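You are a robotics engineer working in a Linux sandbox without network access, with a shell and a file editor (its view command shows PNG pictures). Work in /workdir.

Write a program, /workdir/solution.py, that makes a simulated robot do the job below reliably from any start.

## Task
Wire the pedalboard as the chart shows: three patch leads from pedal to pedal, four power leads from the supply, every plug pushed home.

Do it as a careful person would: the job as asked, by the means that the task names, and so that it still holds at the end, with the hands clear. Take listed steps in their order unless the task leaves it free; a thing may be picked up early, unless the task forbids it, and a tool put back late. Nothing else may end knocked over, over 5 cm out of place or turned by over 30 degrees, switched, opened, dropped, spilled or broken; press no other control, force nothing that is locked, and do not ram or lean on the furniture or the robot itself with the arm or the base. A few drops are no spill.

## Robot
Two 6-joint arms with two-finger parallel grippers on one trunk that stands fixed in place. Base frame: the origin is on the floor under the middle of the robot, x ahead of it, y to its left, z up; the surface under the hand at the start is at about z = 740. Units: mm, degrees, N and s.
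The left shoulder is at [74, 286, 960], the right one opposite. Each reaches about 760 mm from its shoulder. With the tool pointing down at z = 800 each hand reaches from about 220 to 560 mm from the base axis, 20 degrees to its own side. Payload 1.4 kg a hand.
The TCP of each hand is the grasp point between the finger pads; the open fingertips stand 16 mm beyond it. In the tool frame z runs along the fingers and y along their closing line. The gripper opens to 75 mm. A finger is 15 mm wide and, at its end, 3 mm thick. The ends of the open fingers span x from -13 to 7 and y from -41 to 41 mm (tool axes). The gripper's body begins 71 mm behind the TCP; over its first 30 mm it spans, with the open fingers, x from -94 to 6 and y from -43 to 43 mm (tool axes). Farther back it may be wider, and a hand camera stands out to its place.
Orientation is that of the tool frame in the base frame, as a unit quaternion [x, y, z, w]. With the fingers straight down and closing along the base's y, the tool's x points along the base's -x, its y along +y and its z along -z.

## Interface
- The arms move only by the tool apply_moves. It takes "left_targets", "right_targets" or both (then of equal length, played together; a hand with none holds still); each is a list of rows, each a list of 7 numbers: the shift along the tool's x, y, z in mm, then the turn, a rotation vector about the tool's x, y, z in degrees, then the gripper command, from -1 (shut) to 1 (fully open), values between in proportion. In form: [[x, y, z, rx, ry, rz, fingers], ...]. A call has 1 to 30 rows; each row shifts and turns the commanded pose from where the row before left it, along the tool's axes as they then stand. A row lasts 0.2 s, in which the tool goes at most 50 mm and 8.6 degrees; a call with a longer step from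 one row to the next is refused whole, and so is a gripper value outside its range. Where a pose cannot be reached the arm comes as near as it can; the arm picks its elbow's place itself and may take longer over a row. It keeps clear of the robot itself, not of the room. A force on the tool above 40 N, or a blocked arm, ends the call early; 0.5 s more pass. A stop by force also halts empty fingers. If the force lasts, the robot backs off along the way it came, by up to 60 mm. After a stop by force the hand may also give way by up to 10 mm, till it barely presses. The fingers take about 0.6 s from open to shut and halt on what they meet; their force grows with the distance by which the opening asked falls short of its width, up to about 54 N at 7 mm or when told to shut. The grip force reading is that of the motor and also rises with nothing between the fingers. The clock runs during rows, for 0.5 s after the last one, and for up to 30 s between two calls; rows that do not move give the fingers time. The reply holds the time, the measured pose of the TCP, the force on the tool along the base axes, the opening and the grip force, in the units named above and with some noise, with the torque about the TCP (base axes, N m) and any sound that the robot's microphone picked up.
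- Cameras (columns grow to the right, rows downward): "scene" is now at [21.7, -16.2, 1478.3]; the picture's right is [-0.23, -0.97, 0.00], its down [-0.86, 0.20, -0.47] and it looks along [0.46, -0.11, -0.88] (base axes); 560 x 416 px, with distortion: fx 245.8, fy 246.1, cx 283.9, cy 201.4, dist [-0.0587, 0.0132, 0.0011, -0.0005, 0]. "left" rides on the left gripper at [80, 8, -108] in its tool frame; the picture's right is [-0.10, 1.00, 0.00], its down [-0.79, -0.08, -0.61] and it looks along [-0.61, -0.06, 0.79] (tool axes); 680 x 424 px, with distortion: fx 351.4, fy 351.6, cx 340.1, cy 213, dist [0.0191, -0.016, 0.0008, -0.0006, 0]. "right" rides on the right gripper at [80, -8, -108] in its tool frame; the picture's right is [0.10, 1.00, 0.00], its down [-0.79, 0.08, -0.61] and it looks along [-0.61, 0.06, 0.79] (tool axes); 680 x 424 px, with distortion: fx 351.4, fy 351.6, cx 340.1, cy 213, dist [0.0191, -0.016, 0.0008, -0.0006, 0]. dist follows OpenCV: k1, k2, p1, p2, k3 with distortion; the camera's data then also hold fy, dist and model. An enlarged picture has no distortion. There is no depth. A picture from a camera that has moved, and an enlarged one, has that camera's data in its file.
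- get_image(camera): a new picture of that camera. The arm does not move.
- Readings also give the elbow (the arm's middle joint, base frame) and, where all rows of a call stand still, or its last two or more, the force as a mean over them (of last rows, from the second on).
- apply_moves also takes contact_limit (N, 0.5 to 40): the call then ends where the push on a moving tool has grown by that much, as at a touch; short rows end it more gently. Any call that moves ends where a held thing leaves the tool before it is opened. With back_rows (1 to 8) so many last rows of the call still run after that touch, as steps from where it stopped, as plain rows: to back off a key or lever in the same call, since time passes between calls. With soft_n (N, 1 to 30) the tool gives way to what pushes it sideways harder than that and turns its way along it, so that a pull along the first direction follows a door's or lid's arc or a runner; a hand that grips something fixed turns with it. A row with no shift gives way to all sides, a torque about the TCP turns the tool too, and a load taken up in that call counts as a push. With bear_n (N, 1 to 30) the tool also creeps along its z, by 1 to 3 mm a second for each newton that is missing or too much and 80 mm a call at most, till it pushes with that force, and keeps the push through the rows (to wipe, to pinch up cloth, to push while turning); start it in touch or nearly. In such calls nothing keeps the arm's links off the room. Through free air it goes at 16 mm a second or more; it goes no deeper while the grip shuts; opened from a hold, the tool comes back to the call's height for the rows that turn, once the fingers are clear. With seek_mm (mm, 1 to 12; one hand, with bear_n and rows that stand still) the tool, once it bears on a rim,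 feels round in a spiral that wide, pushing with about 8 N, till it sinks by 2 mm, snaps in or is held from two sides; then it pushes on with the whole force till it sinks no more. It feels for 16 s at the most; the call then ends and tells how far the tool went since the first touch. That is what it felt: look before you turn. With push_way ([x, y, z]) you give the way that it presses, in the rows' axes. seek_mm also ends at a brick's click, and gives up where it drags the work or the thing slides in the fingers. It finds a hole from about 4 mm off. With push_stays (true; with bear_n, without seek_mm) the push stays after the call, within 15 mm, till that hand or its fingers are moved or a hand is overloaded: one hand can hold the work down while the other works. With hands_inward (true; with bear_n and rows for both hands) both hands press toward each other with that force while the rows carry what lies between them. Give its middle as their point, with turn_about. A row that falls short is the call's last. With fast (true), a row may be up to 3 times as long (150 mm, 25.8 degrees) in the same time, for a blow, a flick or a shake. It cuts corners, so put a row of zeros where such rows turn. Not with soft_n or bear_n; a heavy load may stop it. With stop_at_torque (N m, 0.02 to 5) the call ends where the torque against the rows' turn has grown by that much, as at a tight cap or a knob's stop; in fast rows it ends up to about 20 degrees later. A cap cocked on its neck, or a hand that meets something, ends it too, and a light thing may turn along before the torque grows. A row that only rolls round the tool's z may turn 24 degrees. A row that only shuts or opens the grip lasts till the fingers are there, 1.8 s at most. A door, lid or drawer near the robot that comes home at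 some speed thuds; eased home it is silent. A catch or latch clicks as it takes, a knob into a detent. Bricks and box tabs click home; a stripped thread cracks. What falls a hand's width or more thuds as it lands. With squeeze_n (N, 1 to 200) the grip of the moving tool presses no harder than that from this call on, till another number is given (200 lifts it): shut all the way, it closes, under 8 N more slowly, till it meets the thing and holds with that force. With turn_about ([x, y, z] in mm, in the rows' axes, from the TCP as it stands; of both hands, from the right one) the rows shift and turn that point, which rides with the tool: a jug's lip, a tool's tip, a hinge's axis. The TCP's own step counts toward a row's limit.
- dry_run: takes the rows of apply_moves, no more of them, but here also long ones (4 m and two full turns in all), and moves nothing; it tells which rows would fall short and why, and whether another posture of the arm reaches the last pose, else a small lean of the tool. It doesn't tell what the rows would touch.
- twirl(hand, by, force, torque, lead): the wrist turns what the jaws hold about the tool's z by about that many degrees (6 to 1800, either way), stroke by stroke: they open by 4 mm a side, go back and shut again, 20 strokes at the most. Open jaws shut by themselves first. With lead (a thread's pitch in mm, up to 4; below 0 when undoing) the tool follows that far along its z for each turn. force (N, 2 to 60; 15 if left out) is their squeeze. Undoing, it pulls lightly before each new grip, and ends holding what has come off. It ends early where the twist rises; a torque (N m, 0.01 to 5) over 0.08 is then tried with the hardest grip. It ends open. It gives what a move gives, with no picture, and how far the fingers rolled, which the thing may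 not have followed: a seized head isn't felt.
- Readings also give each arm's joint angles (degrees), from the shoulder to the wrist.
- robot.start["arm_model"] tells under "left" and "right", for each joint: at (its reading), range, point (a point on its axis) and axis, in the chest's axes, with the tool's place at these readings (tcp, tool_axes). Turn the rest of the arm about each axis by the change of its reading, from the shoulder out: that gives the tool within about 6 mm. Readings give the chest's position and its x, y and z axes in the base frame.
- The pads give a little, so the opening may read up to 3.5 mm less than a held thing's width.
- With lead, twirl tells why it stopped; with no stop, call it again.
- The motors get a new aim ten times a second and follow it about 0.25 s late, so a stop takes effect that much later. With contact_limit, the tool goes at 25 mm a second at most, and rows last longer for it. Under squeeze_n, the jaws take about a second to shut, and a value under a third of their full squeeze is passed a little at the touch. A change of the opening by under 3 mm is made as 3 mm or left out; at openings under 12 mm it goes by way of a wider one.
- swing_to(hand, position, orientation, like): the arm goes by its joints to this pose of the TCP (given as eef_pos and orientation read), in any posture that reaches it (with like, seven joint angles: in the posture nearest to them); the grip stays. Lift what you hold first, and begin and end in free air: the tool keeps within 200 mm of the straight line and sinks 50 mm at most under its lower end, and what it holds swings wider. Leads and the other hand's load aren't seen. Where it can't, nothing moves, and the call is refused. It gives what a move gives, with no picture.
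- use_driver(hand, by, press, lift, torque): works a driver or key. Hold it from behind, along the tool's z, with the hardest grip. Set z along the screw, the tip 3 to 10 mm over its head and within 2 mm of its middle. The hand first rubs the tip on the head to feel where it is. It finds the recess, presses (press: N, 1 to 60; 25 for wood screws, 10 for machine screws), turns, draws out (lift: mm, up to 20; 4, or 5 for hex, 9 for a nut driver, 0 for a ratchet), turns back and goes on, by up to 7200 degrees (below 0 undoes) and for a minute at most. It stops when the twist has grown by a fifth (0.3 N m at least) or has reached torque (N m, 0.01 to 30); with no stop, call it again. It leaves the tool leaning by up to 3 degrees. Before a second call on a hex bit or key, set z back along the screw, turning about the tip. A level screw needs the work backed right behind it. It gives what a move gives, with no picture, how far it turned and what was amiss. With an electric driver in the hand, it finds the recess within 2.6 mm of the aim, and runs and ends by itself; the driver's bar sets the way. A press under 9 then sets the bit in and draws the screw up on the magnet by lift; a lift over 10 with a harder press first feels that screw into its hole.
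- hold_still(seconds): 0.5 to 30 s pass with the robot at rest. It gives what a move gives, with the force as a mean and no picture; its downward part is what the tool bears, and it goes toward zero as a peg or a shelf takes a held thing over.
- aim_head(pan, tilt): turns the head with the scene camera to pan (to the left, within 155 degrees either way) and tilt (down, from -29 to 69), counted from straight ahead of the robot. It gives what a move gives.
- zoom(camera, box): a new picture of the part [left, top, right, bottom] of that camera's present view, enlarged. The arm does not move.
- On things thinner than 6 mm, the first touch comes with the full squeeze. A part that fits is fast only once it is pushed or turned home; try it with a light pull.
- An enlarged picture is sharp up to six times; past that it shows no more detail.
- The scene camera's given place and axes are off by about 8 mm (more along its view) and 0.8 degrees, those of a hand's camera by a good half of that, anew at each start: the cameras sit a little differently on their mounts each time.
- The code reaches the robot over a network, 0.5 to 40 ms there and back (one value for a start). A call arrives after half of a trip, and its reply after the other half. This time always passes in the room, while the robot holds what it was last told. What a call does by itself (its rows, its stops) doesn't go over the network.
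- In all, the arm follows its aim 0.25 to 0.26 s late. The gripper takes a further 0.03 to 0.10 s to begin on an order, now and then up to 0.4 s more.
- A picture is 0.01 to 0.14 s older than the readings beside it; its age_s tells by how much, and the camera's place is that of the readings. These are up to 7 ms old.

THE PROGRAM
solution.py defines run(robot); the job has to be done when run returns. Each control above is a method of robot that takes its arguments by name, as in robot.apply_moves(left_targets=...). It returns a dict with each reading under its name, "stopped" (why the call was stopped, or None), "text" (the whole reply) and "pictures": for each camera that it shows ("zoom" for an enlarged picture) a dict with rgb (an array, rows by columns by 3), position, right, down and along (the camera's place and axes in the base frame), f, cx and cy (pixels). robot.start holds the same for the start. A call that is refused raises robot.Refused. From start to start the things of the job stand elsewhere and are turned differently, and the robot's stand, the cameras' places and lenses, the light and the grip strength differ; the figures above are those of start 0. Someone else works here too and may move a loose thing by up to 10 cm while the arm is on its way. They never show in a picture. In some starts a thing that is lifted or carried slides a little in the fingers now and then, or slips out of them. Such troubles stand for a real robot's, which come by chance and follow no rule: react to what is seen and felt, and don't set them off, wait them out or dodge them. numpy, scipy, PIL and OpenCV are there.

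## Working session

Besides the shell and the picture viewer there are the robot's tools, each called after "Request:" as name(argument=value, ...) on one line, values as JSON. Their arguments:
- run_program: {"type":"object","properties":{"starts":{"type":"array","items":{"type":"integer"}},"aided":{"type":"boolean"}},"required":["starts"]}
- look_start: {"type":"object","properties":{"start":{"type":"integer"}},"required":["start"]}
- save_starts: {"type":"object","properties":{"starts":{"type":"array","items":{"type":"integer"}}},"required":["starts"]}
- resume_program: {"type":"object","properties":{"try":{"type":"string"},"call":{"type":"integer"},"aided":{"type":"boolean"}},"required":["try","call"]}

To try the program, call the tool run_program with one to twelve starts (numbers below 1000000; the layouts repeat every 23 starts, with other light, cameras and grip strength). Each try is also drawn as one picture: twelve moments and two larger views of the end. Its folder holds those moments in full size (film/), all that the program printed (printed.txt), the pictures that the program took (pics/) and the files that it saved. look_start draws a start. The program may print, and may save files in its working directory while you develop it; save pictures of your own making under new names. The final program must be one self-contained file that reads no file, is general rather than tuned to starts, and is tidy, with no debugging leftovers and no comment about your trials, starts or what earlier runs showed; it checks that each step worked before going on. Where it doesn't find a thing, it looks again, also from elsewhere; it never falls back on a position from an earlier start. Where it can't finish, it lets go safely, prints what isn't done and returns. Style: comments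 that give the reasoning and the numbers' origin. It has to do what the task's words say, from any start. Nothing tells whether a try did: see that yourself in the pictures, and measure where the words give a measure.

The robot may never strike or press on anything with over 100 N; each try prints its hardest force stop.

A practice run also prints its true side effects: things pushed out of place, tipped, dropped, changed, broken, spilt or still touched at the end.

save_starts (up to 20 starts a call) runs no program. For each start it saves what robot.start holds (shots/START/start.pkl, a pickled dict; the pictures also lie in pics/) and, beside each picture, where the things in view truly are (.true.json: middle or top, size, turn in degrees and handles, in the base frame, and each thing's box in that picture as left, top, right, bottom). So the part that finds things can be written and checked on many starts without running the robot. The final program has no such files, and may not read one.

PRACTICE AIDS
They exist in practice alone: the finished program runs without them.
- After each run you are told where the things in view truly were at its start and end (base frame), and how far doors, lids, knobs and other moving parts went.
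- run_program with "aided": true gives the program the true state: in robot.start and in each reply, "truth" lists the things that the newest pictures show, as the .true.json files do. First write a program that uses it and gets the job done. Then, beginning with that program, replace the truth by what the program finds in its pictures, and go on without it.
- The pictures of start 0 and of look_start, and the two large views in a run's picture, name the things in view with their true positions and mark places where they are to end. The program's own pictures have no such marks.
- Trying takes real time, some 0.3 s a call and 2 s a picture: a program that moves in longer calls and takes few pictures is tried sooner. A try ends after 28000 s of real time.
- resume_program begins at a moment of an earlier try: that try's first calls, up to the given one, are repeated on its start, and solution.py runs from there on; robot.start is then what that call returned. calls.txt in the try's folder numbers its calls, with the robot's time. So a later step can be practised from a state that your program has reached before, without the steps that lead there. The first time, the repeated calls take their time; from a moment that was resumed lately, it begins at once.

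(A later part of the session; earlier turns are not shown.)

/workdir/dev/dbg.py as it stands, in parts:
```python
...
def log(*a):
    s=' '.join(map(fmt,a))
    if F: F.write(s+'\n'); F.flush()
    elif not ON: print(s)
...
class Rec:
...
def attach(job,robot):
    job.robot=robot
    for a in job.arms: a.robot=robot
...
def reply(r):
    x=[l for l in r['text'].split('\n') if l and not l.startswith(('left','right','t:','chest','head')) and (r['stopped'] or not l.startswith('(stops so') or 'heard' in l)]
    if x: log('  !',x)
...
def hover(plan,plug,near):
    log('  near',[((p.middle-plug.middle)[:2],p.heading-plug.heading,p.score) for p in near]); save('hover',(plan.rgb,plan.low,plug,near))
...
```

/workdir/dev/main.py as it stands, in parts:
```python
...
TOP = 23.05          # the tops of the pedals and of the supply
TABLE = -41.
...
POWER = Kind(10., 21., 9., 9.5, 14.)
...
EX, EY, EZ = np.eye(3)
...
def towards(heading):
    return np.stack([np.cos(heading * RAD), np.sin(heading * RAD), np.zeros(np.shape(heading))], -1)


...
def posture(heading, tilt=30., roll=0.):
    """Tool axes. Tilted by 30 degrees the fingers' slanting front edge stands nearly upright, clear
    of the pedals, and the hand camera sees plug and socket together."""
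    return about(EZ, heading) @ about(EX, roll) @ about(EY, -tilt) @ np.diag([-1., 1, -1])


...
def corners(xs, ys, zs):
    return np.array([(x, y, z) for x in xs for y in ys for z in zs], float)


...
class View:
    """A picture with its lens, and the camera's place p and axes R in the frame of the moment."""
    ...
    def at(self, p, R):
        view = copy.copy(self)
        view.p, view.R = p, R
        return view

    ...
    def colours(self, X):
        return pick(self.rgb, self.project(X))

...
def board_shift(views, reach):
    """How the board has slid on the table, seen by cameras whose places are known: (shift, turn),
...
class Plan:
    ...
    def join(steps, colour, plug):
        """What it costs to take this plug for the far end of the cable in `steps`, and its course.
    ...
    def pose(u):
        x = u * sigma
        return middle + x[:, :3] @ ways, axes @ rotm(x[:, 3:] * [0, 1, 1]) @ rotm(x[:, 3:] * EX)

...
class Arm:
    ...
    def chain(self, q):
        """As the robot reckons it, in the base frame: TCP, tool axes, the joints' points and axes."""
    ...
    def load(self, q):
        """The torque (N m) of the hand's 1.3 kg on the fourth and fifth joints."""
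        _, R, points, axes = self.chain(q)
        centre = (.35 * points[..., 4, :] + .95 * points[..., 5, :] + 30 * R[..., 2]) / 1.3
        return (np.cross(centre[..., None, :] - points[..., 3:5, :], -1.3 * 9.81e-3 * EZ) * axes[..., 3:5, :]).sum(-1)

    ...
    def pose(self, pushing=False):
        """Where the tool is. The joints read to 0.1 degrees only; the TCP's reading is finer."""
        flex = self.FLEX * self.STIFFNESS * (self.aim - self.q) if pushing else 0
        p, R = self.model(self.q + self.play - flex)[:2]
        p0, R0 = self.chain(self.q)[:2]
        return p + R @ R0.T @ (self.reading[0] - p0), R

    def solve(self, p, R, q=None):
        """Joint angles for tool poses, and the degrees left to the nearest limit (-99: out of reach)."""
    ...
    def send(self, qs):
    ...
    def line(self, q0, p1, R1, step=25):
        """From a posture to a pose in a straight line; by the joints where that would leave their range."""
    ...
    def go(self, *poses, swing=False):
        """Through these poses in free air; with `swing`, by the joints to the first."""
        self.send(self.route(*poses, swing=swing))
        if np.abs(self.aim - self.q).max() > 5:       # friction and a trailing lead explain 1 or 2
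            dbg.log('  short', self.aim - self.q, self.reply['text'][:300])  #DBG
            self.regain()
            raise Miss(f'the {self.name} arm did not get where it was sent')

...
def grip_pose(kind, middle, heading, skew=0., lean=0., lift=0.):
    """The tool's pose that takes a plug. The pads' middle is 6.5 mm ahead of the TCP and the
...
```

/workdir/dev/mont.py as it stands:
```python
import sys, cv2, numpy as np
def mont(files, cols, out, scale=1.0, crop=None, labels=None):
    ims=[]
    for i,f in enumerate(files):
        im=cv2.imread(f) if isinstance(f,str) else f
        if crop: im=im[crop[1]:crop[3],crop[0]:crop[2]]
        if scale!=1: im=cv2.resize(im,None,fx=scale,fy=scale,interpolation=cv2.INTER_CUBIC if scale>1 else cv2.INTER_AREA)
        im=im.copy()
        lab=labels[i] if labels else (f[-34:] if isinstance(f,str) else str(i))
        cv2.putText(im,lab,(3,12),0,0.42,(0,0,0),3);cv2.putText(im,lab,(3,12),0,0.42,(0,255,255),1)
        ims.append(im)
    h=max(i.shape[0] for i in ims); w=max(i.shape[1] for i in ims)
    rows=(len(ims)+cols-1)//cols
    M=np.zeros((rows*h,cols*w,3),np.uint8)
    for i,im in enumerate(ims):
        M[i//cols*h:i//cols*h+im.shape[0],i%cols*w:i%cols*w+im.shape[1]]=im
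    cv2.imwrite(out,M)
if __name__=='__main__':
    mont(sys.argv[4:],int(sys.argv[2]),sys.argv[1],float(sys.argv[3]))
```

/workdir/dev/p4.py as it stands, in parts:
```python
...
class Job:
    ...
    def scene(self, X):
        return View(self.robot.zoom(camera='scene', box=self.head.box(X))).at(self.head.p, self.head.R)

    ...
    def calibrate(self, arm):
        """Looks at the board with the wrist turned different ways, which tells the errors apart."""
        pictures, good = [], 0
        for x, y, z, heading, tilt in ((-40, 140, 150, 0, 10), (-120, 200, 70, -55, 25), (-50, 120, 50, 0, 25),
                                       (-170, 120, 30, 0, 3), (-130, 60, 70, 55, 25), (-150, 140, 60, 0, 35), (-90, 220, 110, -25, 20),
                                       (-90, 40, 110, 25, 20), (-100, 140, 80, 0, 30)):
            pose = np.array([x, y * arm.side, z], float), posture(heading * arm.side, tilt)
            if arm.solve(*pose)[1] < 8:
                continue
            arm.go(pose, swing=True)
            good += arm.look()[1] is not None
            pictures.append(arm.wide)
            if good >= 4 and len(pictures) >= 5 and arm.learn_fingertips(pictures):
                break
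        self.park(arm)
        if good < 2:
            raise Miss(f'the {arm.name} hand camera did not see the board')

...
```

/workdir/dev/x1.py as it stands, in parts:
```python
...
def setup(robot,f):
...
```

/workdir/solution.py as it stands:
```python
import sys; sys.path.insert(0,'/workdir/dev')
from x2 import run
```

Request:
resume_program(try="025_start1", call=48)

```text
start 1: the program crashed; ended at 85 s after 8 calls; force stops 0; side effects: pb patch a a is still touched; picture: runs/027_start1/film.png
truly, at the start (base frame, mm): orange patch lead middle [296.0, 222.0, 743.0]; orange patch plug middle [300.0, 325.0, 746.0], turned -161.0 degrees; orange patch plug middle [292.0, 119.0, 746.0], turned -161.0 degrees; orange patch lead middle [312.0, -95.0, 743.0]; orange patch plug middle [326.0, 8.0, 746.0], turned -167.0 degrees; orange patch plug middle [299.0, -197.0, 746.0], turned -167.0 degrees; blue patch lead middle [229.0, -35.0, 743.0]; blue patch plug middle [231.0, 144.0, 746.0], turned -163.0 degrees; blue patch plug middle [227.0, -215.0, 746.0], turned -162.0 degrees; black power lead middle [373.0, 163.0, 742.0]; black power plug middle [381.0, 314.0, 745.0], turned -173.0 degrees; black power plug middle [369.0, 10.0, 745.0], turned -172.0 degrees; white power lead middle [362.0, -177.0, 742.0]; white power plug middle [352.0, -68.0, 745.0], turned -161.0 degrees; white power plug middle [373.0, -285.0, 745.0], turned -163.0 degrees; white power lead middle [409.0, 225.0, 742.0]
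truly, at the end (base frame, mm): orange patch lead middle [355.0, 185.0, 764.0]; orange patch plug middle [447.0, 214.0, 781.0], turned -12.0 degrees; orange patch plug middle [278.0, 119.0, 747.0], turned -177.0 degrees; orange patch lead middle [312.0, -95.0, 743.0]; orange patch plug middle [326.0, 8.0, 746.0], turned -167.0 degrees; orange patch plug middle [299.0, -197.0, 746.0], turned -167.0 degrees; blue patch lead middle [229.0, -35.0, 743.0]; blue patch plug middle [231.0, 144.0, 746.0], turned -163.0 degrees; blue patch plug middle [227.0, -215.0, 746.0], turned -162.0 degrees; black power lead middle [373.0, 163.0, 742.0]; black power plug middle [381.0, 314.0, 745.0], turned -173.0 degrees; black power plug middle [369.0, 10.0, 745.0], turned -172.0 degrees; white power lead middle [362.0, -177.0, 742.0]; white power plug middle [352.0, -68.0, 745.0], turned -161.0 degrees; white power plug middle [373.0, -285.0, 745.0], turned -163.0 degrees; white power lead middle [409.0, 225.0, 742.0]
Traceback (most recent call last):
  File "/workdir/dev/x2.py", line 6, in run
    arm.send([aim(d+4,F)]); d=reached(F)
    ~~~~~~~~^^^^^^^^^^^^^^
  File "/workdir/dev/main.py", line 710, in send
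    raise Miss(self.reply['stopped'])
main.Miss: stopped in row 1 (left hand): the arm was blocked; the commanded pose is now the measured one
```

```bash
cd /workdir/runs; grep -v "stops so far: [0-9]*)" $(ls -d */ | tail -1)/log.txt
```

```text
0 [2.4 -1.7 0.6] [-0.1 -0.1 0.0] [-0.2 -0.2 -0.5] lag (1.30 0.12) t 78.80
2 [5.7 0.3 0.0] [0.0 -0.1 0.3] [-0.8 1.4 -2.7] lag (17.69 3.44) t 79.60
2 [10.4 0.2 0.1] [0.1 -0.1 0.3] [-2.0 0.0 -2.0] lag (16.56 3.29) t 80.30
4 [12.8 1.1 -0.2] [0.4 0.0 0.1] [-6.6 -0.2 -1.4] lag (35.90 7.09) t 81.00
6 [15.1 1.4 0.4] [0.2 -0.2 0.3] [-2.8 -2.0 -5.6] lag (53.11 10.22) t 81.80
8 [19.3 1.4 0.5] [0.1 -0.6 0.4] [-5.8 -1.7 -3.6] lag (69.11 13.22) t 82.50
8 [20.4 1.5 0.1] [0.2 -0.1 0.3] [-9.7 0.2 -0.6] lag (71.68 13.84) t 83.20
  ! (stops so far: 1 stopped in row 1 (left hand): the arm was blocked; the commanded pose is now the measured one)
```

```bash
cd /workdir; cat > dev/x2.py <<'E'
from x1 import *
def run(robot):
    job,arm,hold,mouth,socket,aim,reached=setup(robot,'025_start1/mk048')
    arm.send([aim(3,0)]*2); d=reached(0)
    def trial(name,Fs,n=1,down=0,ahead=3):
        nonlocal d
        dbg.log('---',name)
        for F in Fs:
            try: arm.send([aim(d+ahead,F,down*F)]*n)
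            except Miss as e: dbg.log('BLOCK at',F,arm.reply['t'],np.array(arm.reply[arm.name+'_force'])); return
            d=reached(F)
        arm.send([aim(d,F) for F in (8,4,0)])
    trial('in',(2,2,4,6,8,8))
    trial('small steps',np.r_[8,np.arange(9,14.1,.5)])
    trial('one jump',(14,))
    trial('one jump 13',(13,13,13))
    trial('still rows',(6,11,12,12,13,13,14,14),6)
    trial('2N',(8,10,12,14))
    trial('2N',(8,10,12,14))
    trial('2N',(8,10,12,14),2)
    trial('4N',(6,10,14),2)
    trial('back and forth',(10,9,11,10,12,11,13,12,14),1)
    dbg.log('   slid',board_shift([job.scene(corners((-20,100),(-300,100),(TABLE,TOP)))],12))
E
printf "import sys; sys.path.insert(0,'/workdir/dev')\nfrom x2 import run\n" > solution.py
```

```text
(no output)
```

Request:
resume_program(try="025_start1", call=48)

```text
start 1: the program ran to its end; ended at 113 s after 33 calls; force stops 0; side effects: pb patch a a is still touched; picture: runs/028_start1/film.png
truly, at the start (base frame, mm): orange patch lead middle [296.0, 222.0, 743.0]; orange patch plug middle [300.0, 325.0, 746.0], turned -161.0 degrees; orange patch plug middle [292.0, 119.0, 746.0], turned -161.0 degrees; orange patch lead middle [312.0, -95.0, 743.0]; orange patch plug middle [326.0, 8.0, 746.0], turned -167.0 degrees; orange patch plug middle [299.0, -197.0, 746.0], turned -167.0 degrees; blue patch lead middle [229.0, -35.0, 743.0]; blue patch plug middle [231.0, 144.0, 746.0], turned -163.0 degrees; blue patch plug middle [227.0, -215.0, 746.0], turned -162.0 degrees; black power lead middle [373.0, 163.0, 742.0]; black power plug middle [381.0, 314.0, 745.0], turned -173.0 degrees; black power plug middle [369.0, 10.0, 745.0], turned -172.0 degrees; white power lead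 middle [362.0, -177.0, 742.0]; white power plug middle [352.0, -68.0, 745.0], turned -161.0 degrees; white power plug middle [373.0, -285.0, 745.0], turned -163.0 degrees; white power lead middle [409.0, 225.0, 742.0]
truly, at the end (base frame, mm): orange patch lead middle [359.0, 187.0, 764.0]; orange patch plug middle [452.0, 215.0, 781.0], turned 19.0 degrees; orange patch plug middle [280.0, 124.0, 747.0], turned -177.0 degrees; orange patch lead middle [312.0, -95.0, 743.0]; orange patch plug middle [326.0, 8.0, 746.0], turned -167.0 degrees; orange patch plug middle [299.0, -197.0, 746.0], turned -167.0 degrees; blue patch lead middle [229.0, -35.0, 743.0]; blue patch plug middle [231.0, 144.0, 746.0], turned -163.0 degrees; blue patch plug middle [227.0, -215.0, 746.0], turned -162.0 degrees; black power lead middle [373.0, 163.0, 742.0]; black power plug middle [381.0, 314.0, 745.0], turned -173.0 degrees; black power plug middle [369.0, 10.0, 745.0], turned -172.0 degrees; white power lead middle [362.0, -177.0, 742.0]; white power plug middle [352.0, -68.0, 745.0], turned -161.0 degrees; white power plug middle [373.0, -285.0, 745.0], turned -163.0 degrees; white power lead middle [409.0, 225.0, 742.0]
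```

```bash
cd /workdir/runs; grep -v "stops so far" $(ls -d */ | tail -1)/log.txt
```

```text
0 [2.4 -1.7 0.6] [-0.1 -0.1 0.0] [-0.2 -0.2 -0.5] lag (1.30 0.12) t 78.80
--- in
2 [6.4 0.5 -0.0] [0.3 -0.2 0.4] [-2.5 1.5 -3.4] lag (16.37 3.23) t 79.60
2 [11.0 0.7 0.2] [0.4 -0.1 0.4] [-0.8 -0.9 -2.2] lag (15.88 3.36) t 80.30
4 [13.1 0.9 0.0] [0.3 -0.3 0.0] [-3.0 1.3 0.2] lag (35.29 6.73) t 81.10
6 [14.5 1.4 -0.0] [0.2 -0.3 0.2] [-7.2 0.7 -2.4] lag (53.35 10.08) t 81.80
8 [18.9 1.4 0.7] [-0.1 -0.7 0.3] [-6.2 -0.3 -5.7] lag (68.19 13.16) t 82.60
8 [20.1 1.6 0.3] [0.1 -0.4 0.3] [-9.3 -0.6 -1.0] lag (70.96 13.46) t 83.30
--- small steps
8.00 [21.0 1.6 -0.2] [0.3 0.1 0.4] [-8.7 -1.4 1.2] lag (70.89 13.97) t 85.30
9.00 [21.0 1.5 -0.2] [0.6 0.4 0.3] [-7.1 -0.4 -0.4] lag (80.07 16.02) t 86.20
9.50 [21.0 1.7 -0.4] [0.6 0.6 0.3] [-12.6 1.1 2.2] lag (84.30 17.07) t 86.90
10.00 [21.1 1.6 -0.5] [0.6 0.6 0.2] [-12.7 -0.7 2.4] lag (88.68 17.97) t 87.60
BLOCK at 10.50 88.90 [0.4 -1.1 -2.3]
--- one jump
BLOCK at 14 90.70 [1.5 -0.1 -3.5]
--- one jump 13
BLOCK at 13 92.40 [1.6 -0.8 -3.7]
--- still rows
6 [23.0 1.6 -0.1] [0.7 -0.0 -0.1] [-7.0 -1.6 1.0] lag (52.86 10.50) t 94.30
11 [22.7 2.2 0.1] [0.7 0.0 -0.1] [-13.4 -1.5 1.2] lag (97.58 19.29) t 96.20
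BLOCK at 12 98.40 [1.2 -1.7 -3.2]
--- 2N
8 [23.3 1.5 0.1] [0.6 0.1 -0.1] [-10.5 0.0 0.2] lag (71.07 14.09) t 99.30
10 [23.1 1.6 0.4] [0.6 -0.1 -0.0] [-10.8 -1.6 3.1] lag (88.82 17.45) t 100.10
BLOCK at 12 101.30 [1.8 0.0 -2.9]
--- 2N
8 [23.1 2.0 0.2] [0.5 -0.0 -0.1] [-4.6 -3.1 -1.1] lag (71.62 13.94) t 102.20
10 [23.4 2.0 0.4] [0.3 0.0 -0.1] [-11.1 -2.2 0.4] lag (88.59 17.41) t 102.90
12 [23.2 2.0 0.2] [0.3 0.1 -0.2] [-16.0 -1.3 0.1] lag (106.25 21.05) t 103.70
BLOCK at 14 104.90 [1.0 -1.3 -3.6]
--- 2N
8 [23.4 1.7 -0.1] [0.2 0.2 -0.2] [-12.5 -1.9 2.2] lag (71.46 14.05) t 106.00
10 [23.3 1.8 0.2] [0.3 0.2 -0.2] [-11.6 -0.3 2.5] lag (88.82 17.70) t 106.90
BLOCK at 12 108.30 [1.4 -0.9 -4.1]
--- 4N
6 [23.8 1.9 -0.2] [0.3 0.4 -0.1] [-8.1 -0.9 1.8] lag (54.06 10.89) t 109.50
10 [23.7 2.6 0.1] [0.4 0.4 -0.0] [-11.5 0.1 2.1] lag (88.87 17.79) t 110.40
BLOCK at 14 111.80 [1.4 -1.2 -4.6]
--- back and forth
BLOCK at 10 113.40 [0.6 -0.9 -1.6]
   slid ([-0.2 -0.2 0.0] 0.01)
```

```bash
cd /workdir; grep "stops so far" runs/028_start1/log.txt | grep row | cut -c1-60; cat > dev/x2.py <<'E'
from x1 import *
def run(robot):
    job,arm,hold,mouth,socket,aim,reached=setup(robot,'025_start1/mk048')
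    arm.send([aim(3,0)]*2); d=reached(0)
    for F in (2,2,4,6,8,8):
        arm.send([aim(d+4,F)]); d=reached(F)
    for F in (10,12,14,16,18,20,22,24):
        try: arm.send([aim(d+4,f) for f in (F-4,F,F,F,F,F,F-5,5)])
        except Miss as e: dbg.log('BLOCK at',F,arm.reply['t'],np.array(arm.reply[arm.name+'_force'])); continue
        d=reached(F)
        if F>=16: dbg.log('   slid',board_shift([job.scene(corners((-20,100),(-300,100),(TABLE,TOP)))],12))
E
printf "import sys; sys.path.insert(0,'/workdir/dev')\nfrom x2 import run\n" > solution.py
```

```text
  ! (stops so far: 1 stopped in row 1 (left hand): the arm w
  ! (stops so far: 2 stopped in row 4 (left hand): the arm w
  ! (stops so far: 3 stopped in row 3 (left hand): the arm w
  ! (stops so far: 4 stopped in row 6 (left hand): the arm w
  ! (stops so far: 5 stopped in row 1 (left hand): the arm w
  ! (stops so far: 6 stopped in row 1 (left hand): the arm w
  ! (stops so far: 7 stopped in row 2 (left hand): the arm w
  ! (stops so far: 8 stopped in row 2 (left hand): the arm w
  ! (stops so far: 9 stopped in row 3 (left hand): the arm w
```

Request:
resume_program(try="025_start1", call=48)

```text
start 1: the program ran to its end; ended at 106 s after 20 calls; force stops 0; side effects: pb patch a a is still touched; picture: runs/029_start1/film.png
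truly, at the start (base frame, mm): orange patch lead middle [296.0, 222.0, 743.0]; orange patch plug middle [300.0, 325.0, 746.0], turned -161.0 degrees; orange patch plug middle [292.0, 119.0, 746.0], turned -161.0 degrees; orange patch lead middle [312.0, -95.0, 743.0]; orange patch plug middle [326.0, 8.0, 746.0], turned -167.0 degrees; orange patch plug middle [299.0, -197.0, 746.0], turned -167.0 degrees; blue patch lead middle [229.0, -35.0, 743.0]; blue patch plug middle [231.0, 144.0, 746.0], turned -163.0 degrees; blue patch plug middle [227.0, -215.0, 746.0], turned -162.0 degrees; black power lead middle [373.0, 163.0, 742.0]; black power plug middle [381.0, 314.0, 745.0], turned -173.0 degrees; black power plug middle [369.0, 10.0, 745.0], turned -172.0 degrees; white power lead middle [362.0, -177.0, 742.0]; white power plug middle [352.0, -68.0, 745.0], turned -161.0 degrees; white power plug middle [373.0, -285.0, 745.0], turned -163.0 degrees; white power lead middle [409.0, 225.0, 742.0]
truly, at the end (base frame, mm): orange patch lead middle [405.0, 214.0, 765.0]; orange patch plug middle [503.0, 228.0, 781.0], turned 105.0 degrees; orange patch plug middle [311.0, 176.0, 747.0], turned -173.0 degrees; orange patch lead middle [312.0, -95.0, 743.0]; orange patch plug middle [326.0, 8.0, 746.0], turned -167.0 degrees; orange patch plug middle [299.0, -197.0, 746.0], turned -167.0 degrees; blue patch lead middle [229.0, -35.0, 743.0]; blue patch plug middle [231.0, 144.0, 746.0], turned -163.0 degrees; blue patch plug middle [227.0, -215.0, 746.0], turned -162.0 degrees; black power lead middle [373.0, 163.0, 742.0]; black power plug middle [381.0, 314.0, 745.0], turned -173.0 degrees; black power plug middle [369.0, 10.0, 745.0], turned -172.0 degrees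; white power lead middle [362.0, -177.0, 742.0]; white power plug middle [352.0, -68.0, 745.0], turned -161.0 degrees; white power plug middle [373.0, -285.0, 745.0], turned -163.0 degrees; white power lead middle [409.0, 225.0, 742.0]
```

```bash
cd /workdir/runs; cat $(ls -d */ | tail -1)/log.txt
```

```text
0 [2.4 -1.7 0.5] [-0.1 -0.1 0.0] [-0.2 -0.2 -0.5] lag (1.27 0.12) t 78.80
2 [8.3 0.3 -0.2] [0.2 -0.2 0.3] [-3.3 2.0 -1.9] lag (15.75 3.31) t 79.60
2 [12.4 0.8 -0.2] [0.3 0.3 0.4] [-1.7 -0.5 -1.7] lag (16.97 3.82) t 80.30
4 [13.0 1.1 -0.3] [0.5 0.3 0.0] [-7.1 -0.1 -1.4] lag (37.25 7.25) t 81.00
6 [13.3 1.3 -0.3] [0.5 0.1 0.0] [-5.4 -0.3 -1.7] lag (54.51 10.62) t 81.70
8 [15.7 1.6 0.8] [-0.1 -0.1 0.2] [-2.6 -2.3 -5.3] lag (70.06 13.76) t 82.50
8 [19.6 1.5 0.3] [-0.2 -0.3 0.4] [-6.8 -1.2 -2.2] lag (69.24 13.63) t 83.20
10 [20.7 1.3 -0.1] [0.2 0.4 0.1] [-5.4 -0.1 -0.1] lag (45.32 8.98) t 85.50
12 [22.3 1.1 -0.2] [0.3 0.3 0.2] [-3.6 -0.9 2.5] lag (45.05 9.01) t 87.80
14 [24.1 1.0 -0.6] [0.4 0.3 0.2] [-4.1 -1.0 0.6] lag (45.19 8.92) t 90.40
16 [27.1 1.2 -0.0] [0.5 -0.0 0.3] [-7.3 -0.3 0.3] lag (44.05 8.80) t 93.10
   slid ([-0.1 -0.2 0.0] 0.01)
  ! (heard: snap)
18 [31.5 1.1 -0.1] [0.4 -0.1 0.4] [-4.3 -0.5 0.6] lag (43.08 8.68) t 95.90
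   slid ([-0.1 -0.2 0.0] 0.01)
20 [36.5 1.8 0.8] [0.8 -0.8 0.2] [-9.2 0.4 -0.2] lag (42.81 8.11) t 99.10
   slid ([2.4 0.7 0.0] -0.52)
22 [40.5 2.5 0.9] [0.5 -0.6 -0.1] [-8.0 2.5 -0.9] lag (43.69 8.44) t 102.40
   slid ([4.8 1.5 0.0] -1.02)
24 [78.4 5.2 9.4] [1.5 -7.1 -0.5] [7.2 3.5 -10.8] lag (23.95 4.03) t 105.80
   slid ([27.1 8.6 0.0] -5.26)
```

```bash
cd /workdir; ls runs/025_start0 | grep hover; cat > dev/t10.py <<'E'
from off import *
ims=[]
for f in sorted(glob.glob('/workdir/runs/025_start0/d*hover.pkl'))[:2]+sorted(glob.glob('/workdir/runs/025_start1/d*hover.pkl'))[2:]:
    rgb,low,plug,near=pickle.load(open(f,'rb')); im=cv2.resize(rgb[...,::-1],None,fx=3,fy=3)
    for p,c in [(plug,(0,255,0))]+[(n,(255,0,255)) for n in near]:
        a=(p.middle[:2]-low)[::-1]*3; d=towards(p.heading)[:2][::-1]; cv2.line(im,tuple(map(int,a)),tuple(map(int,a+d*50)),c,1); cv2.circle(im,tuple(map(int,a)),3,c,1)
    ims.append(im[::-1,::-1])
mont(ims,4,'dev/m1.png')
mont(['runs/025_start1/plan01.png','runs/025_start1/plan02.png','runs/025_start1/plan03.png','runs/025_start0/plan02.png'],2,'dev/m2.png')
E
python3 dev/t10.py; ls runs/025_start0/pics | grep right.png
```

```text
d002_hover.pkl
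d008_hover.pkl
d010_hover.pkl
d012_hover.pkl
000_right.png
022_right.png
024_right.png
027_right.png
029_right.png
031_right.png
091_right.png
102_right.png
113_right.png
```

View /workdir/dev/m1.png

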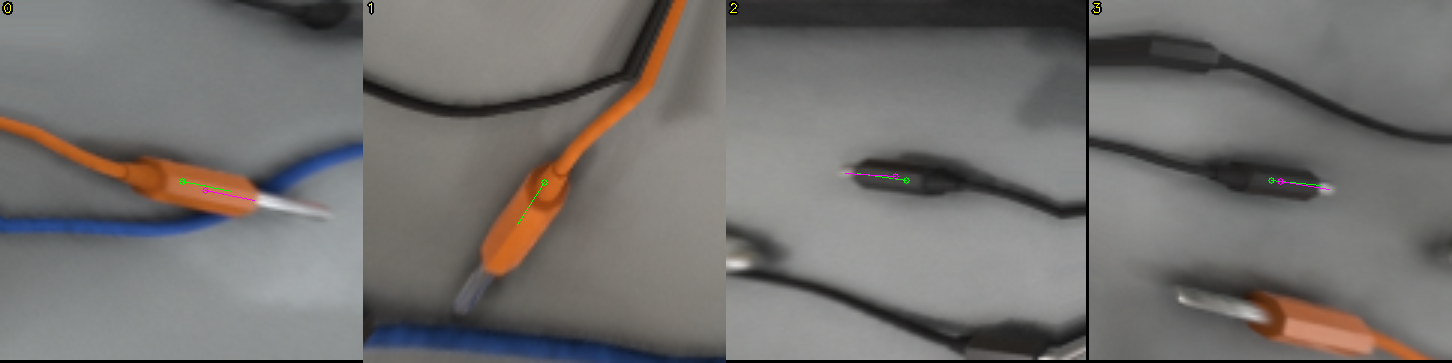

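View /workdir/dev/m2.png

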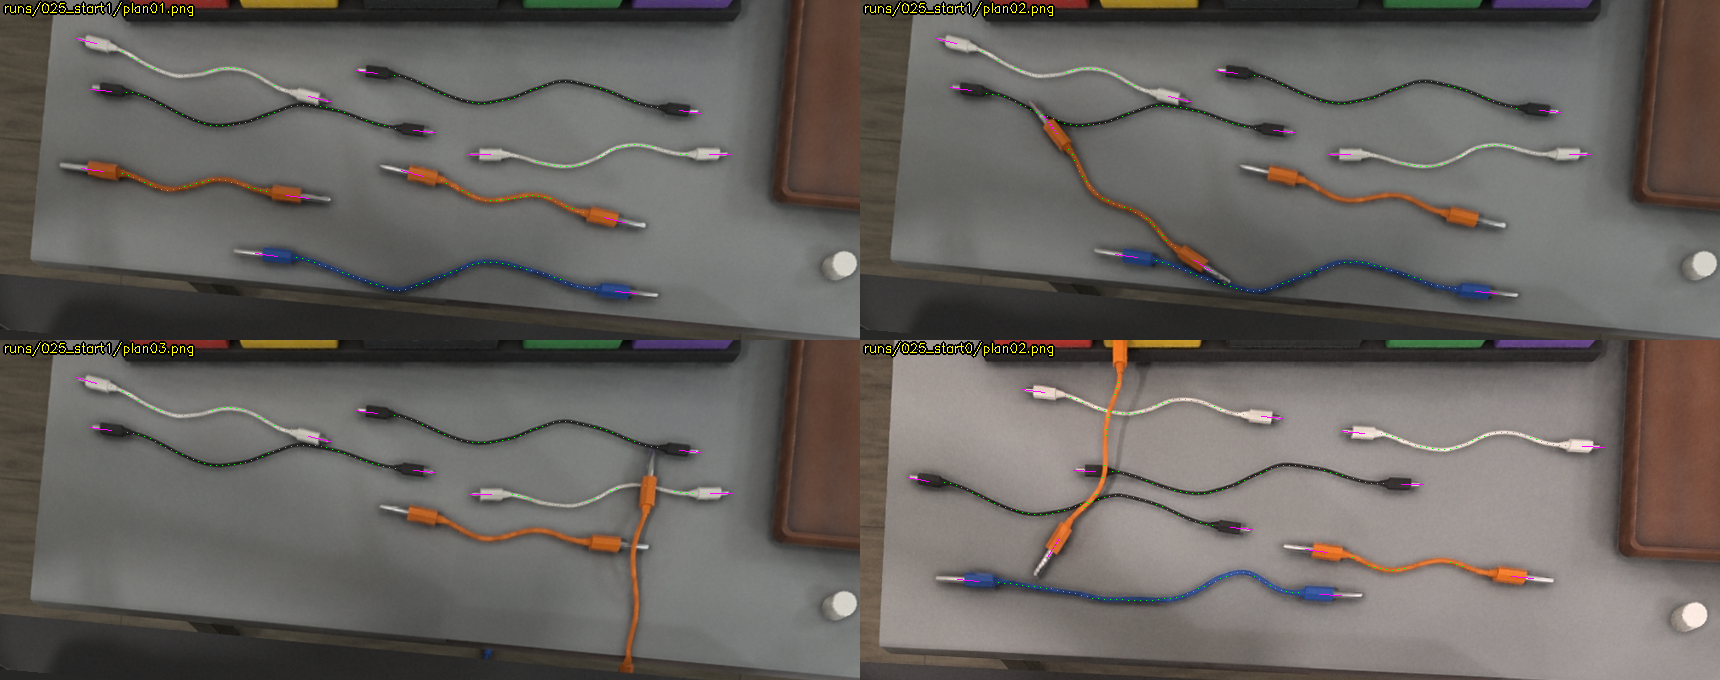

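```bash
cd /workdir; cat > dev/t11.py <<'E'
from off import *
job,c=pickle.load(open('/workdir/runs/025_start1/ck128.pkl','rb'))
for a,m,h in ((1,[-53.2,52.8,-36],81.7),(0,[-110.3,16.3,-36],-95.3)):
    arm=job.arms[a]; p,R=grip_pose(POWER,np.array(m),h,0.,0.,0.); q,mg=arm.solve(p,R); print(q,mg,arm.limits.T,arm.errors)
    print([arm.solve(p+z*EZ,R)[0] for z in (15,22,45)])
E
python3 dev/t11.py; sed -n '128,146p' runs/025_start1/calls.txt | tr '\n' ';'
```

```text
[ 39.4  50.9  84.9  21.3  66.5 -45.9] 64.49878912494907 [[-148.  -88.    2.  -88.    2. -118.]
 [ 173.  118.  175.   88.  178.  118.]] [-0.2  1.   0.3  0.4  1.1  3.4  0.2 -1.2  3.  -0.3 -0.4 -0.2 -0.6 -4.9  9.6 -0.2 -1.1  0.6  0.5  0.9]
[array([ 39.4,  49.1,  84.4,  23.6,  66.5, -46. ]), array([ 39.4,  48.3,  84.1,  24.7,  66.5, -46. ]), array([ 39.4,  45.9,  82.7,  28.5,  66.5, -46. ])]
[ 38.4  37.2 111.    9.9  66.1 -50.1] 63.996983074941724 [[-148.  -88.    2.  -88.    2. -118.]
 [ 173.  118.  175.   88.  178.  118.]] [-0.1  0.5  0.4  1.5 -0.1  2.8 -3.7 -2.3 -3.1  0.1 -0.2 -0.4  6.9 -6.5  4.7  0.2 -0.9 -0.3  0.3  1.1]
[array([ 38.3,  34.9, 110.5,  12.7,  66.1, -50.1]), array([ 38.3,  33.9, 110.2,  14. ,  66.1, -50.1]), array([ 38.3,  30.8, 108.8,  18.5,  66.1, -50.2])]
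128 170.4 s apply_moves;129 170.4 s zoom;130 170.4 s zoom;131 179.7 s apply_moves;132 179.7 s get_image;133 179.8 s zoom;134 180.8 s apply_moves;135 181.9 s apply_moves;136 182.9 s apply_moves;137 184.2 s apply_moves;138 185.1 s apply_moves;139 186.4 s apply_moves;140 187.6 s apply_moves;141 189.1 s apply_moves;142 190.2 s apply_moves;143 191.5 s apply_moves;144 193.0 s apply_moves;145 198.2 s apply_moves;146 198.2 s zoom;
```

```bash
cd /workdir; cat > dev/x3.py <<'E'
import dbg,pickle
from main import *
def run(robot):
    dbg.ON=True; dbg.F=open('log.txt','w')
    job,dbg.CALLS[0]=pickle.load(open('/workdir/runs/025_start1/ck027.pkl','rb')); dbg.attach(job,dbg.Rec(robot))
    arm=job.arms[1]
    def st(tag,q0): dbg.log(tag,'moved',arm.q-q0,'lag',' '.join('%.2f'%x for x in arm.aim-arm.q),'e',arm.reading[0]-arm.chain(arm.q)[0],'cmd-read',arm.commanded[0]-arm.reading[0])
    p,R=grip_pose(POWER,np.array([-53.2,52.8,-10]),81.7,0.,0.,0.)
    q0=arm.q; arm.go((p+60*EZ,R),(p+20*EZ,R),swing=True); st('go',q0)
    for d in ((0,0,0),(0,0,0),(-10,0,0),(0,0,0),(10,0,0),(0,0,0),(0,10,0),(0,0,0),(0,0,10)):
        q0=arm.q; arm.go((p+d,R)); st(d,q0)
    R=posture(0.); p=np.array([-110,-212,12.])
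    q0=arm.q; arm.go((np.array([-53.2,52.8,60]),posture(60.)),(p+40*EZ,R),(p,R)); st('go',q0)
    for d in [(x,0,0) for x in (4,8,12,16,20,24,20,16,12,12,14,16,18,20)]+[(20,y,0) for y in (2,4,6,8,6,4,2,0)]+[(20,0,z) for z in (2,4,6,8,6,4,2,0)]:
        q0=arm.q; a=arm.solve(p+d,R,arm.q)[0]; arm.send([a]*2); st((d,arm.pose()[0]-p-d),q0)
E
printf "import sys; sys.path.insert(0,'/workdir/dev')\nfrom x3 import run\n" > solution.py
```

```text
(no output)
```

Request:
resume_program(try="025_start1", call=27)

```text
start 1: the program ran to its end; ended at 97 s after 41 calls; force stops 0; side effects: none; picture: runs/030_start1/film.png
truly, at the start (base frame, mm): orange patch lead middle [296.0, 222.0, 743.0]; orange patch plug middle [300.0, 325.0, 746.0], turned -161.0 degrees; orange patch plug middle [292.0, 119.0, 746.0], turned -161.0 degrees; orange patch lead middle [312.0, -95.0, 743.0]; orange patch plug middle [326.0, 8.0, 746.0], turned -167.0 degrees; orange patch plug middle [299.0, -197.0, 746.0], turned -167.0 degrees; blue patch lead middle [229.0, -35.0, 743.0]; blue patch plug middle [231.0, 144.0, 746.0], turned -163.0 degrees; blue patch plug middle [227.0, -215.0, 746.0], turned -162.0 degrees; black power lead middle [373.0, 163.0, 742.0]; black power plug middle [381.0, 314.0, 745.0], turned -173.0 degrees; black power plug middle [369.0, 10.0, 745.0], turned -172.0 degrees; white power lead middle [362.0, -177.0, 742.0]; white power plug middle [352.0, -68.0, 745.0], turned -161.0 degrees; white power plug middle [373.0, -285.0, 745.0], turned -163.0 degrees; white power lead middle [409.0, 225.0, 742.0]
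truly, at the end (base frame, mm): orange patch lead middle [296.0, 222.0, 743.0]; orange patch plug middle [300.0, 325.0, 746.0], turned -161.0 degrees; orange patch plug middle [292.0, 119.0, 746.0], turned -161.0 degrees; orange patch lead middle [312.0, -95.0, 743.0]; orange patch plug middle [326.0, 8.0, 746.0], turned -167.0 degrees; orange patch plug middle [299.0, -197.0, 746.0], turned -167.0 degrees; blue patch lead middle [229.0, -35.0, 743.0]; blue patch plug middle [231.0, 144.0, 746.0], turned -163.0 degrees; blue patch plug middle [227.0, -215.0, 746.0], turned -162.0 degrees; black power lead middle [373.0, 163.0, 742.0]; black power plug middle [381.0, 314.0, 745.0], turned -173.0 degrees; black power plug middle [369.0, 10.0, 745.0], turned -172.0 degrees; white power lead middle [362.0, -177.0, 742.0]; white power plug middle [352.0, -68.0, 745.0], turned -161.0 degrees; white power plug middle [373.0, -285.0, 745.0], turned -163.0 degrees; white power lead middle [409.0, 225.0, 742.0]
```

```bash
cd /workdir/runs; cat $(ls -d */ | tail -1)/log.txt
```

```text
go moved [102.8 76.4 -42.1 -30.4 -6.6 -12.8] lag 0.17 0.39 0.67 -0.62 -0.12 -0.05 e [-0.4 0.3 0.1] cmd-read [-2.7 -0.5 -6.1]
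(0 0 0) moved [-0.1 1.9 1.4 -3.2 -0.1 -0.3] lag 0.30 0.56 0.50 -0.73 -0.01 0.27 e [-0.1 -0.4 -0.5] cmd-read [-3.3 1.2 -6.0]
(0 0 0) moved [0.0 0.0 0.0 0.0 0.1 0.0] lag 0.30 0.56 0.50 -0.73 -0.11 0.27 e [-0.4 -0.1 -0.4] cmd-read [-3.2 1.1 -6.0]
(-10 0 0) moved [0.5 -0.7 3.8 -2.1 0.0 0.4] lag 0.51 -0.43 -0.11 -0.40 0.15 0.59 e [-0.0 0.6 0.4] cmd-read [-0.4 4.6 4.0]
(0 0 0) moved [-0.3 0.6 -2.8 1.0 0.0 -0.3] lag 0.10 0.66 -0.50 0.37 -0.11 0.17 e [-0.4 0.3 0.4] cmd-read [-0.9 0.3 -3.9]
(10 0 0) moved [-0.4 1.7 -3.2 3.0 -0.5 -0.4] lag -0.19 0.73 -0.65 -0.78 0.14 -0.12 e [0.1 -0.0 0.4] cmd-read [5.2 1.5 -2.5]
(0 0 0) moved [0.3 -0.6 2.7 -2.3 0.1 0.2] lag 0.20 -0.44 0.00 -0.33 0.29 0.37 e [0.1 -0.2 -0.4] cmd-read [1.1 2.6 4.2]
(0 10 0) moved [0.9 0.1 -1.2 0.0 0.4 0.9] lag 0.29 0.56 -0.85 0.25 0.26 0.47 e [0.2 0.6 0.7] cmd-read [-0.0 2.4 -1.7]
(0 0 0) moved [-0.6 -0.1 0.8 -0.2 0.0 -0.7] lag -0.10 -0.44 0.40 -0.13 -0.11 0.17 e [-0.9 0.1 -0.4] cmd-read [0.7 -0.9 2.3]
(0 0 10) moved [0.0 -0.9 -0.1 1.2 0.0 0.0] lag -0.12 -0.60 -0.07 0.31 -0.11 0.16 e [-0.5 0.3 -0.2] cmd-read [1.5 -0.2 5.3]
go moved [-23.7 -31.8 53.8 -30.6 27.1 52.4] lag -0.40 0.57 -0.35 0.10 -0.06 -0.08 e [-0.1 0.2 0.2] cmd-read [1.1 -2.3 -2.1]
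((4 0 0) [-2.7 2.3 -0.5]) moved [-0.2 1.0 -0.7 0.1 0.0 0.0] lag -0.35 0.24 -0.61 0.29 -0.13 -0.21 e [0.2 0.2 0.2] cmd-read [2.8 -1.4 0.6]
((8 0 0) [-1.4 1.4 1.3]) moved [-0.3 0.3 -0.9 0.1 0.0 -0.2] lag -0.19 0.60 -0.67 0.49 -0.19 -0.13 e [-0.0 0.1 0.1] cmd-read [1.4 -0.4 -1.3]
((12 0 0) [-0.6 1.1 0.3]) moved [-0.2 1.0 -1.1 0.2 0.0 -0.1] lag -0.12 0.25 -0.55 0.59 -0.26 -0.15 e [0.3 0.4 0.3] cmd-read [0.6 -0.2 -0.3]
((16 0 0) [0.1 1.4 1.2]) moved [-0.1 0.5 -1.1 0.4 0.0 -0.1] lag -0.15 0.41 -0.42 0.51 -0.33 -0.16 e [0.0 0.4 -0.1] cmd-read [-0.1 -0.5 -1.2]
((20 0 0) [0.3 0.1 1.2]) moved [-0.3 0.8 -1.1 0.3 -0.1 -0.3] lag 0.02 0.26 -0.31 0.53 -0.29 0.02 e [-0.4 0.2 0.1] cmd-read [-0.4 0.6 -1.1]
((24 0 0) [0.1 0.5 0.6]) moved [0.0 0.7 -1.0 0.3 0.0 0.0] lag -0.11 0.21 -0.30 0.56 -0.35 -0.09 e [-0.5 -0.1 -0.3] cmd-read [-0.2 0.2 -0.5]
((20 0 0) [1.8 0.1 -0.4]) moved [0.1 -0.1 0.4 0.0 0.0 0.0] lag -0.08 -0.34 0.29 0.22 -0.29 0.03 e [-0.3 0.0 0.1] cmd-read [-1.7 -0.2 0.3]
((16 0 0) [-0.9 -0.8 -1.0]) moved [0.0 -0.9 1.4 -0.2 0.0 0.0] lag 0.05 -0.09 -0.12 0.11 -0.23 0.14 e [-0.4 0.3 0.0] cmd-read [0.9 0.9 0.9]
((12 0 0) [-0.8 -1.4 -1.0]) moved [0.1 -0.6 0.9 -0.2 0.0 0.2] lag 0.08 -0.14 -0.04 -0.01 -0.16 0.05 e [-0.2 0.3 0.1] cmd-read [0.8 0.8 0.9]
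((12 0 0) [-0.8 -1.4 -1.0]) moved [0.0 0.0 0.0 0.0 0.0 0.0] lag 0.08 -0.15 -0.05 -0.00 -0.16 0.05 e [-0.2 0.3 0.1] cmd-read [0.8 0.9 0.9]
((14 0 0) [-2.6 -1.6 -0.9]) moved [0.0 0.0 0.0 0.0 0.0 0.0] lag 0.01 0.18 -0.53 0.15 -0.19 -0.01 e [-0.0 0.1 0.2] cmd-read [2.6 1.2 0.8]
((16 0 0) [-1.5 -0.7 0.9]) moved [-0.1 0.1 -0.5 0.0 0.0 0.0] lag 0.05 0.40 -0.52 0.31 -0.22 -0.06 e [-0.2 0.5 0.3] cmd-read [1.3 0.8 -0.9]
((18 0 0) [-0.1 -0.3 1.3]) moved [-0.1 0.4 -0.6 0.1 0.0 -0.1] lag 0.08 0.33 -0.41 0.36 -0.26 -0.02 e [0.3 0.4 0.5] cmd-read [-0.0 0.9 -1.2]
((20 0 0) [-0.5 -0.2 1.1]) moved [0.0 0.3 -0.4 0.0 0.0 0.0] lag 0.02 0.36 -0.50 0.52 -0.29 -0.07 e [-0.1 0.1 0.3] cmd-read [0.4 0.9 -1.0]
((20 2 0) [1.1 -1.9 0.8]) moved [0.2 0.3 -0.4 0.1 0.0 0.0] lag 0.18 0.12 -0.20 0.49 -0.11 0.24 e [-0.0 0.2 0.1] cmd-read [-1.1 1.2 -0.7]
((20 4 0) [0.5 -3.9 0.8]) moved [0.1 0.0 -0.1 0.2 0.0 0.1] lag 0.44 0.17 -0.20 0.36 0.07 0.45 e [-0.5 -0.3 -0.0] cmd-read [-0.6 3.0 -0.7]
((20 6 0) [-0.1 -2.7 0.3]) moved [0.4 0.0 -0.1 0.3 0.0 0.4] lag 0.40 0.24 -0.20 0.13 0.24 0.37 e [-0.3 0.2 -0.5] cmd-read [0.1 1.9 -0.2]
((20 8 0) [-0.5 -2.5 0.5]) moved [0.3 0.0 0.0 0.0 0.1 0.3] lag 0.45 0.30 -0.31 0.20 0.31 0.38 e [-0.4 0.3 -0.3] cmd-read [0.5 2.0 -0.4]
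((20 6 0) [-0.3 -0.8 -0.0]) moved [0.0 0.2 -0.1 0.0 0.0 0.0] lag 0.09 0.04 -0.11 0.13 0.14 0.07 e [-0.3 0.1 -0.1] cmd-read [0.4 0.2 0.1]
((20 4 0) [0.0 1.0 -0.0]) moved [-0.3 0.0 0.0 0.0 0.0 -0.2] lag 0.04 -0.02 -0.01 0.06 -0.04 -0.05 e [-0.1 0.4 -0.1] cmd-read [-0.1 -0.2 0.1]
((20 2 0) [0.4 -0.3 0.2]) moved [-0.4 0.0 0.0 0.0 -0.1 -0.4] lag 0.08 -0.08 0.09 -0.01 -0.11 0.04 e [-0.1 -0.2 0.2] cmd-read [-0.5 0.9 -0.1]
((20 0 0) [0.6 0.2 0.3]) moved [-0.3 0.0 0.0 0.0 -0.1 -0.3] lag 0.02 -0.14 0.19 -0.07 -0.19 0.03 e [-0.1 0.1 0.3] cmd-read [-0.7 0.4 -0.2]
((20 0 2) [0.1 -0.3 -1.0]) moved [-0.1 -0.3 0.0 0.2 0.0 0.0] lag 0.12 -0.20 0.07 0.21 -0.19 0.02 e [-0.7 0.1 -0.3] cmd-read [-0.3 1.0 0.9]
((20 0 4) [-0.0 -0.7 -1.6]) moved [0.1 -0.3 0.0 0.4 0.0 0.0] lag 0.01 -0.27 -0.05 0.30 -0.19 0.02 e [-0.1 -0.0 -0.0] cmd-read [-0.1 0.7 1.4]
((20 0 6) [-1.4 -1.0 -3.0]) moved [0.0 -0.2 0.0 0.4 0.0 0.0] lag 0.01 -0.43 -0.18 0.39 -0.19 0.02 e [-0.4 -0.3 -0.1] cmd-read [1.1 1.1 2.9]
((20 0 8) [-1.8 -0.7 -2.7]) moved [0.0 -0.5 0.0 0.6 0.0 0.0] lag 0.01 -0.28 -0.32 0.28 -0.19 0.02 e [0.1 0.3 0.1] cmd-read [1.7 0.8 2.6]
((20 0 6) [-1.3 -1.1 -0.5]) moved [0.1 0.0 -0.1 0.0 0.0 0.0] lag -0.09 0.08 -0.09 -0.20 -0.19 0.02 e [-0.1 -0.3 -0.2] cmd-read [1.2 0.6 0.4]
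((20 0 4) [-0.3 -0.5 1.7]) moved [-0.1 0.1 0.0 -0.3 0.0 0.0] lag 0.01 0.33 0.04 -0.39 -0.19 0.02 e [0.0 0.2 0.1] cmd-read [0.1 0.6 -1.7]
((20 0 2) [-0.1 -0.6 1.5]) moved [0.1 0.5 0.0 -0.4 0.0 0.0] lag -0.08 0.19 0.17 -0.48 -0.19 0.02 e [-0.0 0.1 0.2] cmd-read [0.1 -0.0 -1.4]
((20 0 0) [0.6 -0.5 2.0]) moved [-0.1 0.4 0.0 -0.4 0.0 0.0] lag 0.02 0.16 0.29 -0.57 -0.19 0.02 e [0.2 0.1 0.5] cmd-read [-0.6 0.5 -1.9]
```

```bash
cd /workdir; cat > dev/t12.py <<'E'
from off import *
job,c=pickle.load(open('/workdir/runs/025_start1/ck027.pkl','rb'))
import json
j=json.load(open('/workdir/runs/025_start1/pics/006_zoom.json')); j['rgb']=cv2.imread('/workdir/runs/025_start1/pics/006_zoom.png')
print(j.keys())
v=View({'pictures':{'z':j}}).at(job.head.p,job.head.R)
x,y=np.mgrid[160:-40:-.4,340:-340:-.4]; im=v.colours(np.dstack([x,y,np.full(x.shape,TOP)]))
for yy in range(-300,301,50): cv2.putText(im,str(yy),(int((340-yy)/.4)-10,495),0,.4,(0,255,255)); cv2.line(im,(int((340-yy)/.4),470),(int((340-yy)/.4),480),(0,255,255))
for xx in range(0,141,20): cv2.putText(im,'- %d'%xx,(0,int((160-xx)/.4)+4),0,.4,(0,255,255))
cv2.imwrite('dev/m1.png',im)
E
python3 dev/t12.py
```

```text
dict_keys(['position', 'right', 'down', 'along', 'f', 'cx', 'cy', 'age_s', 'rgb'])
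```

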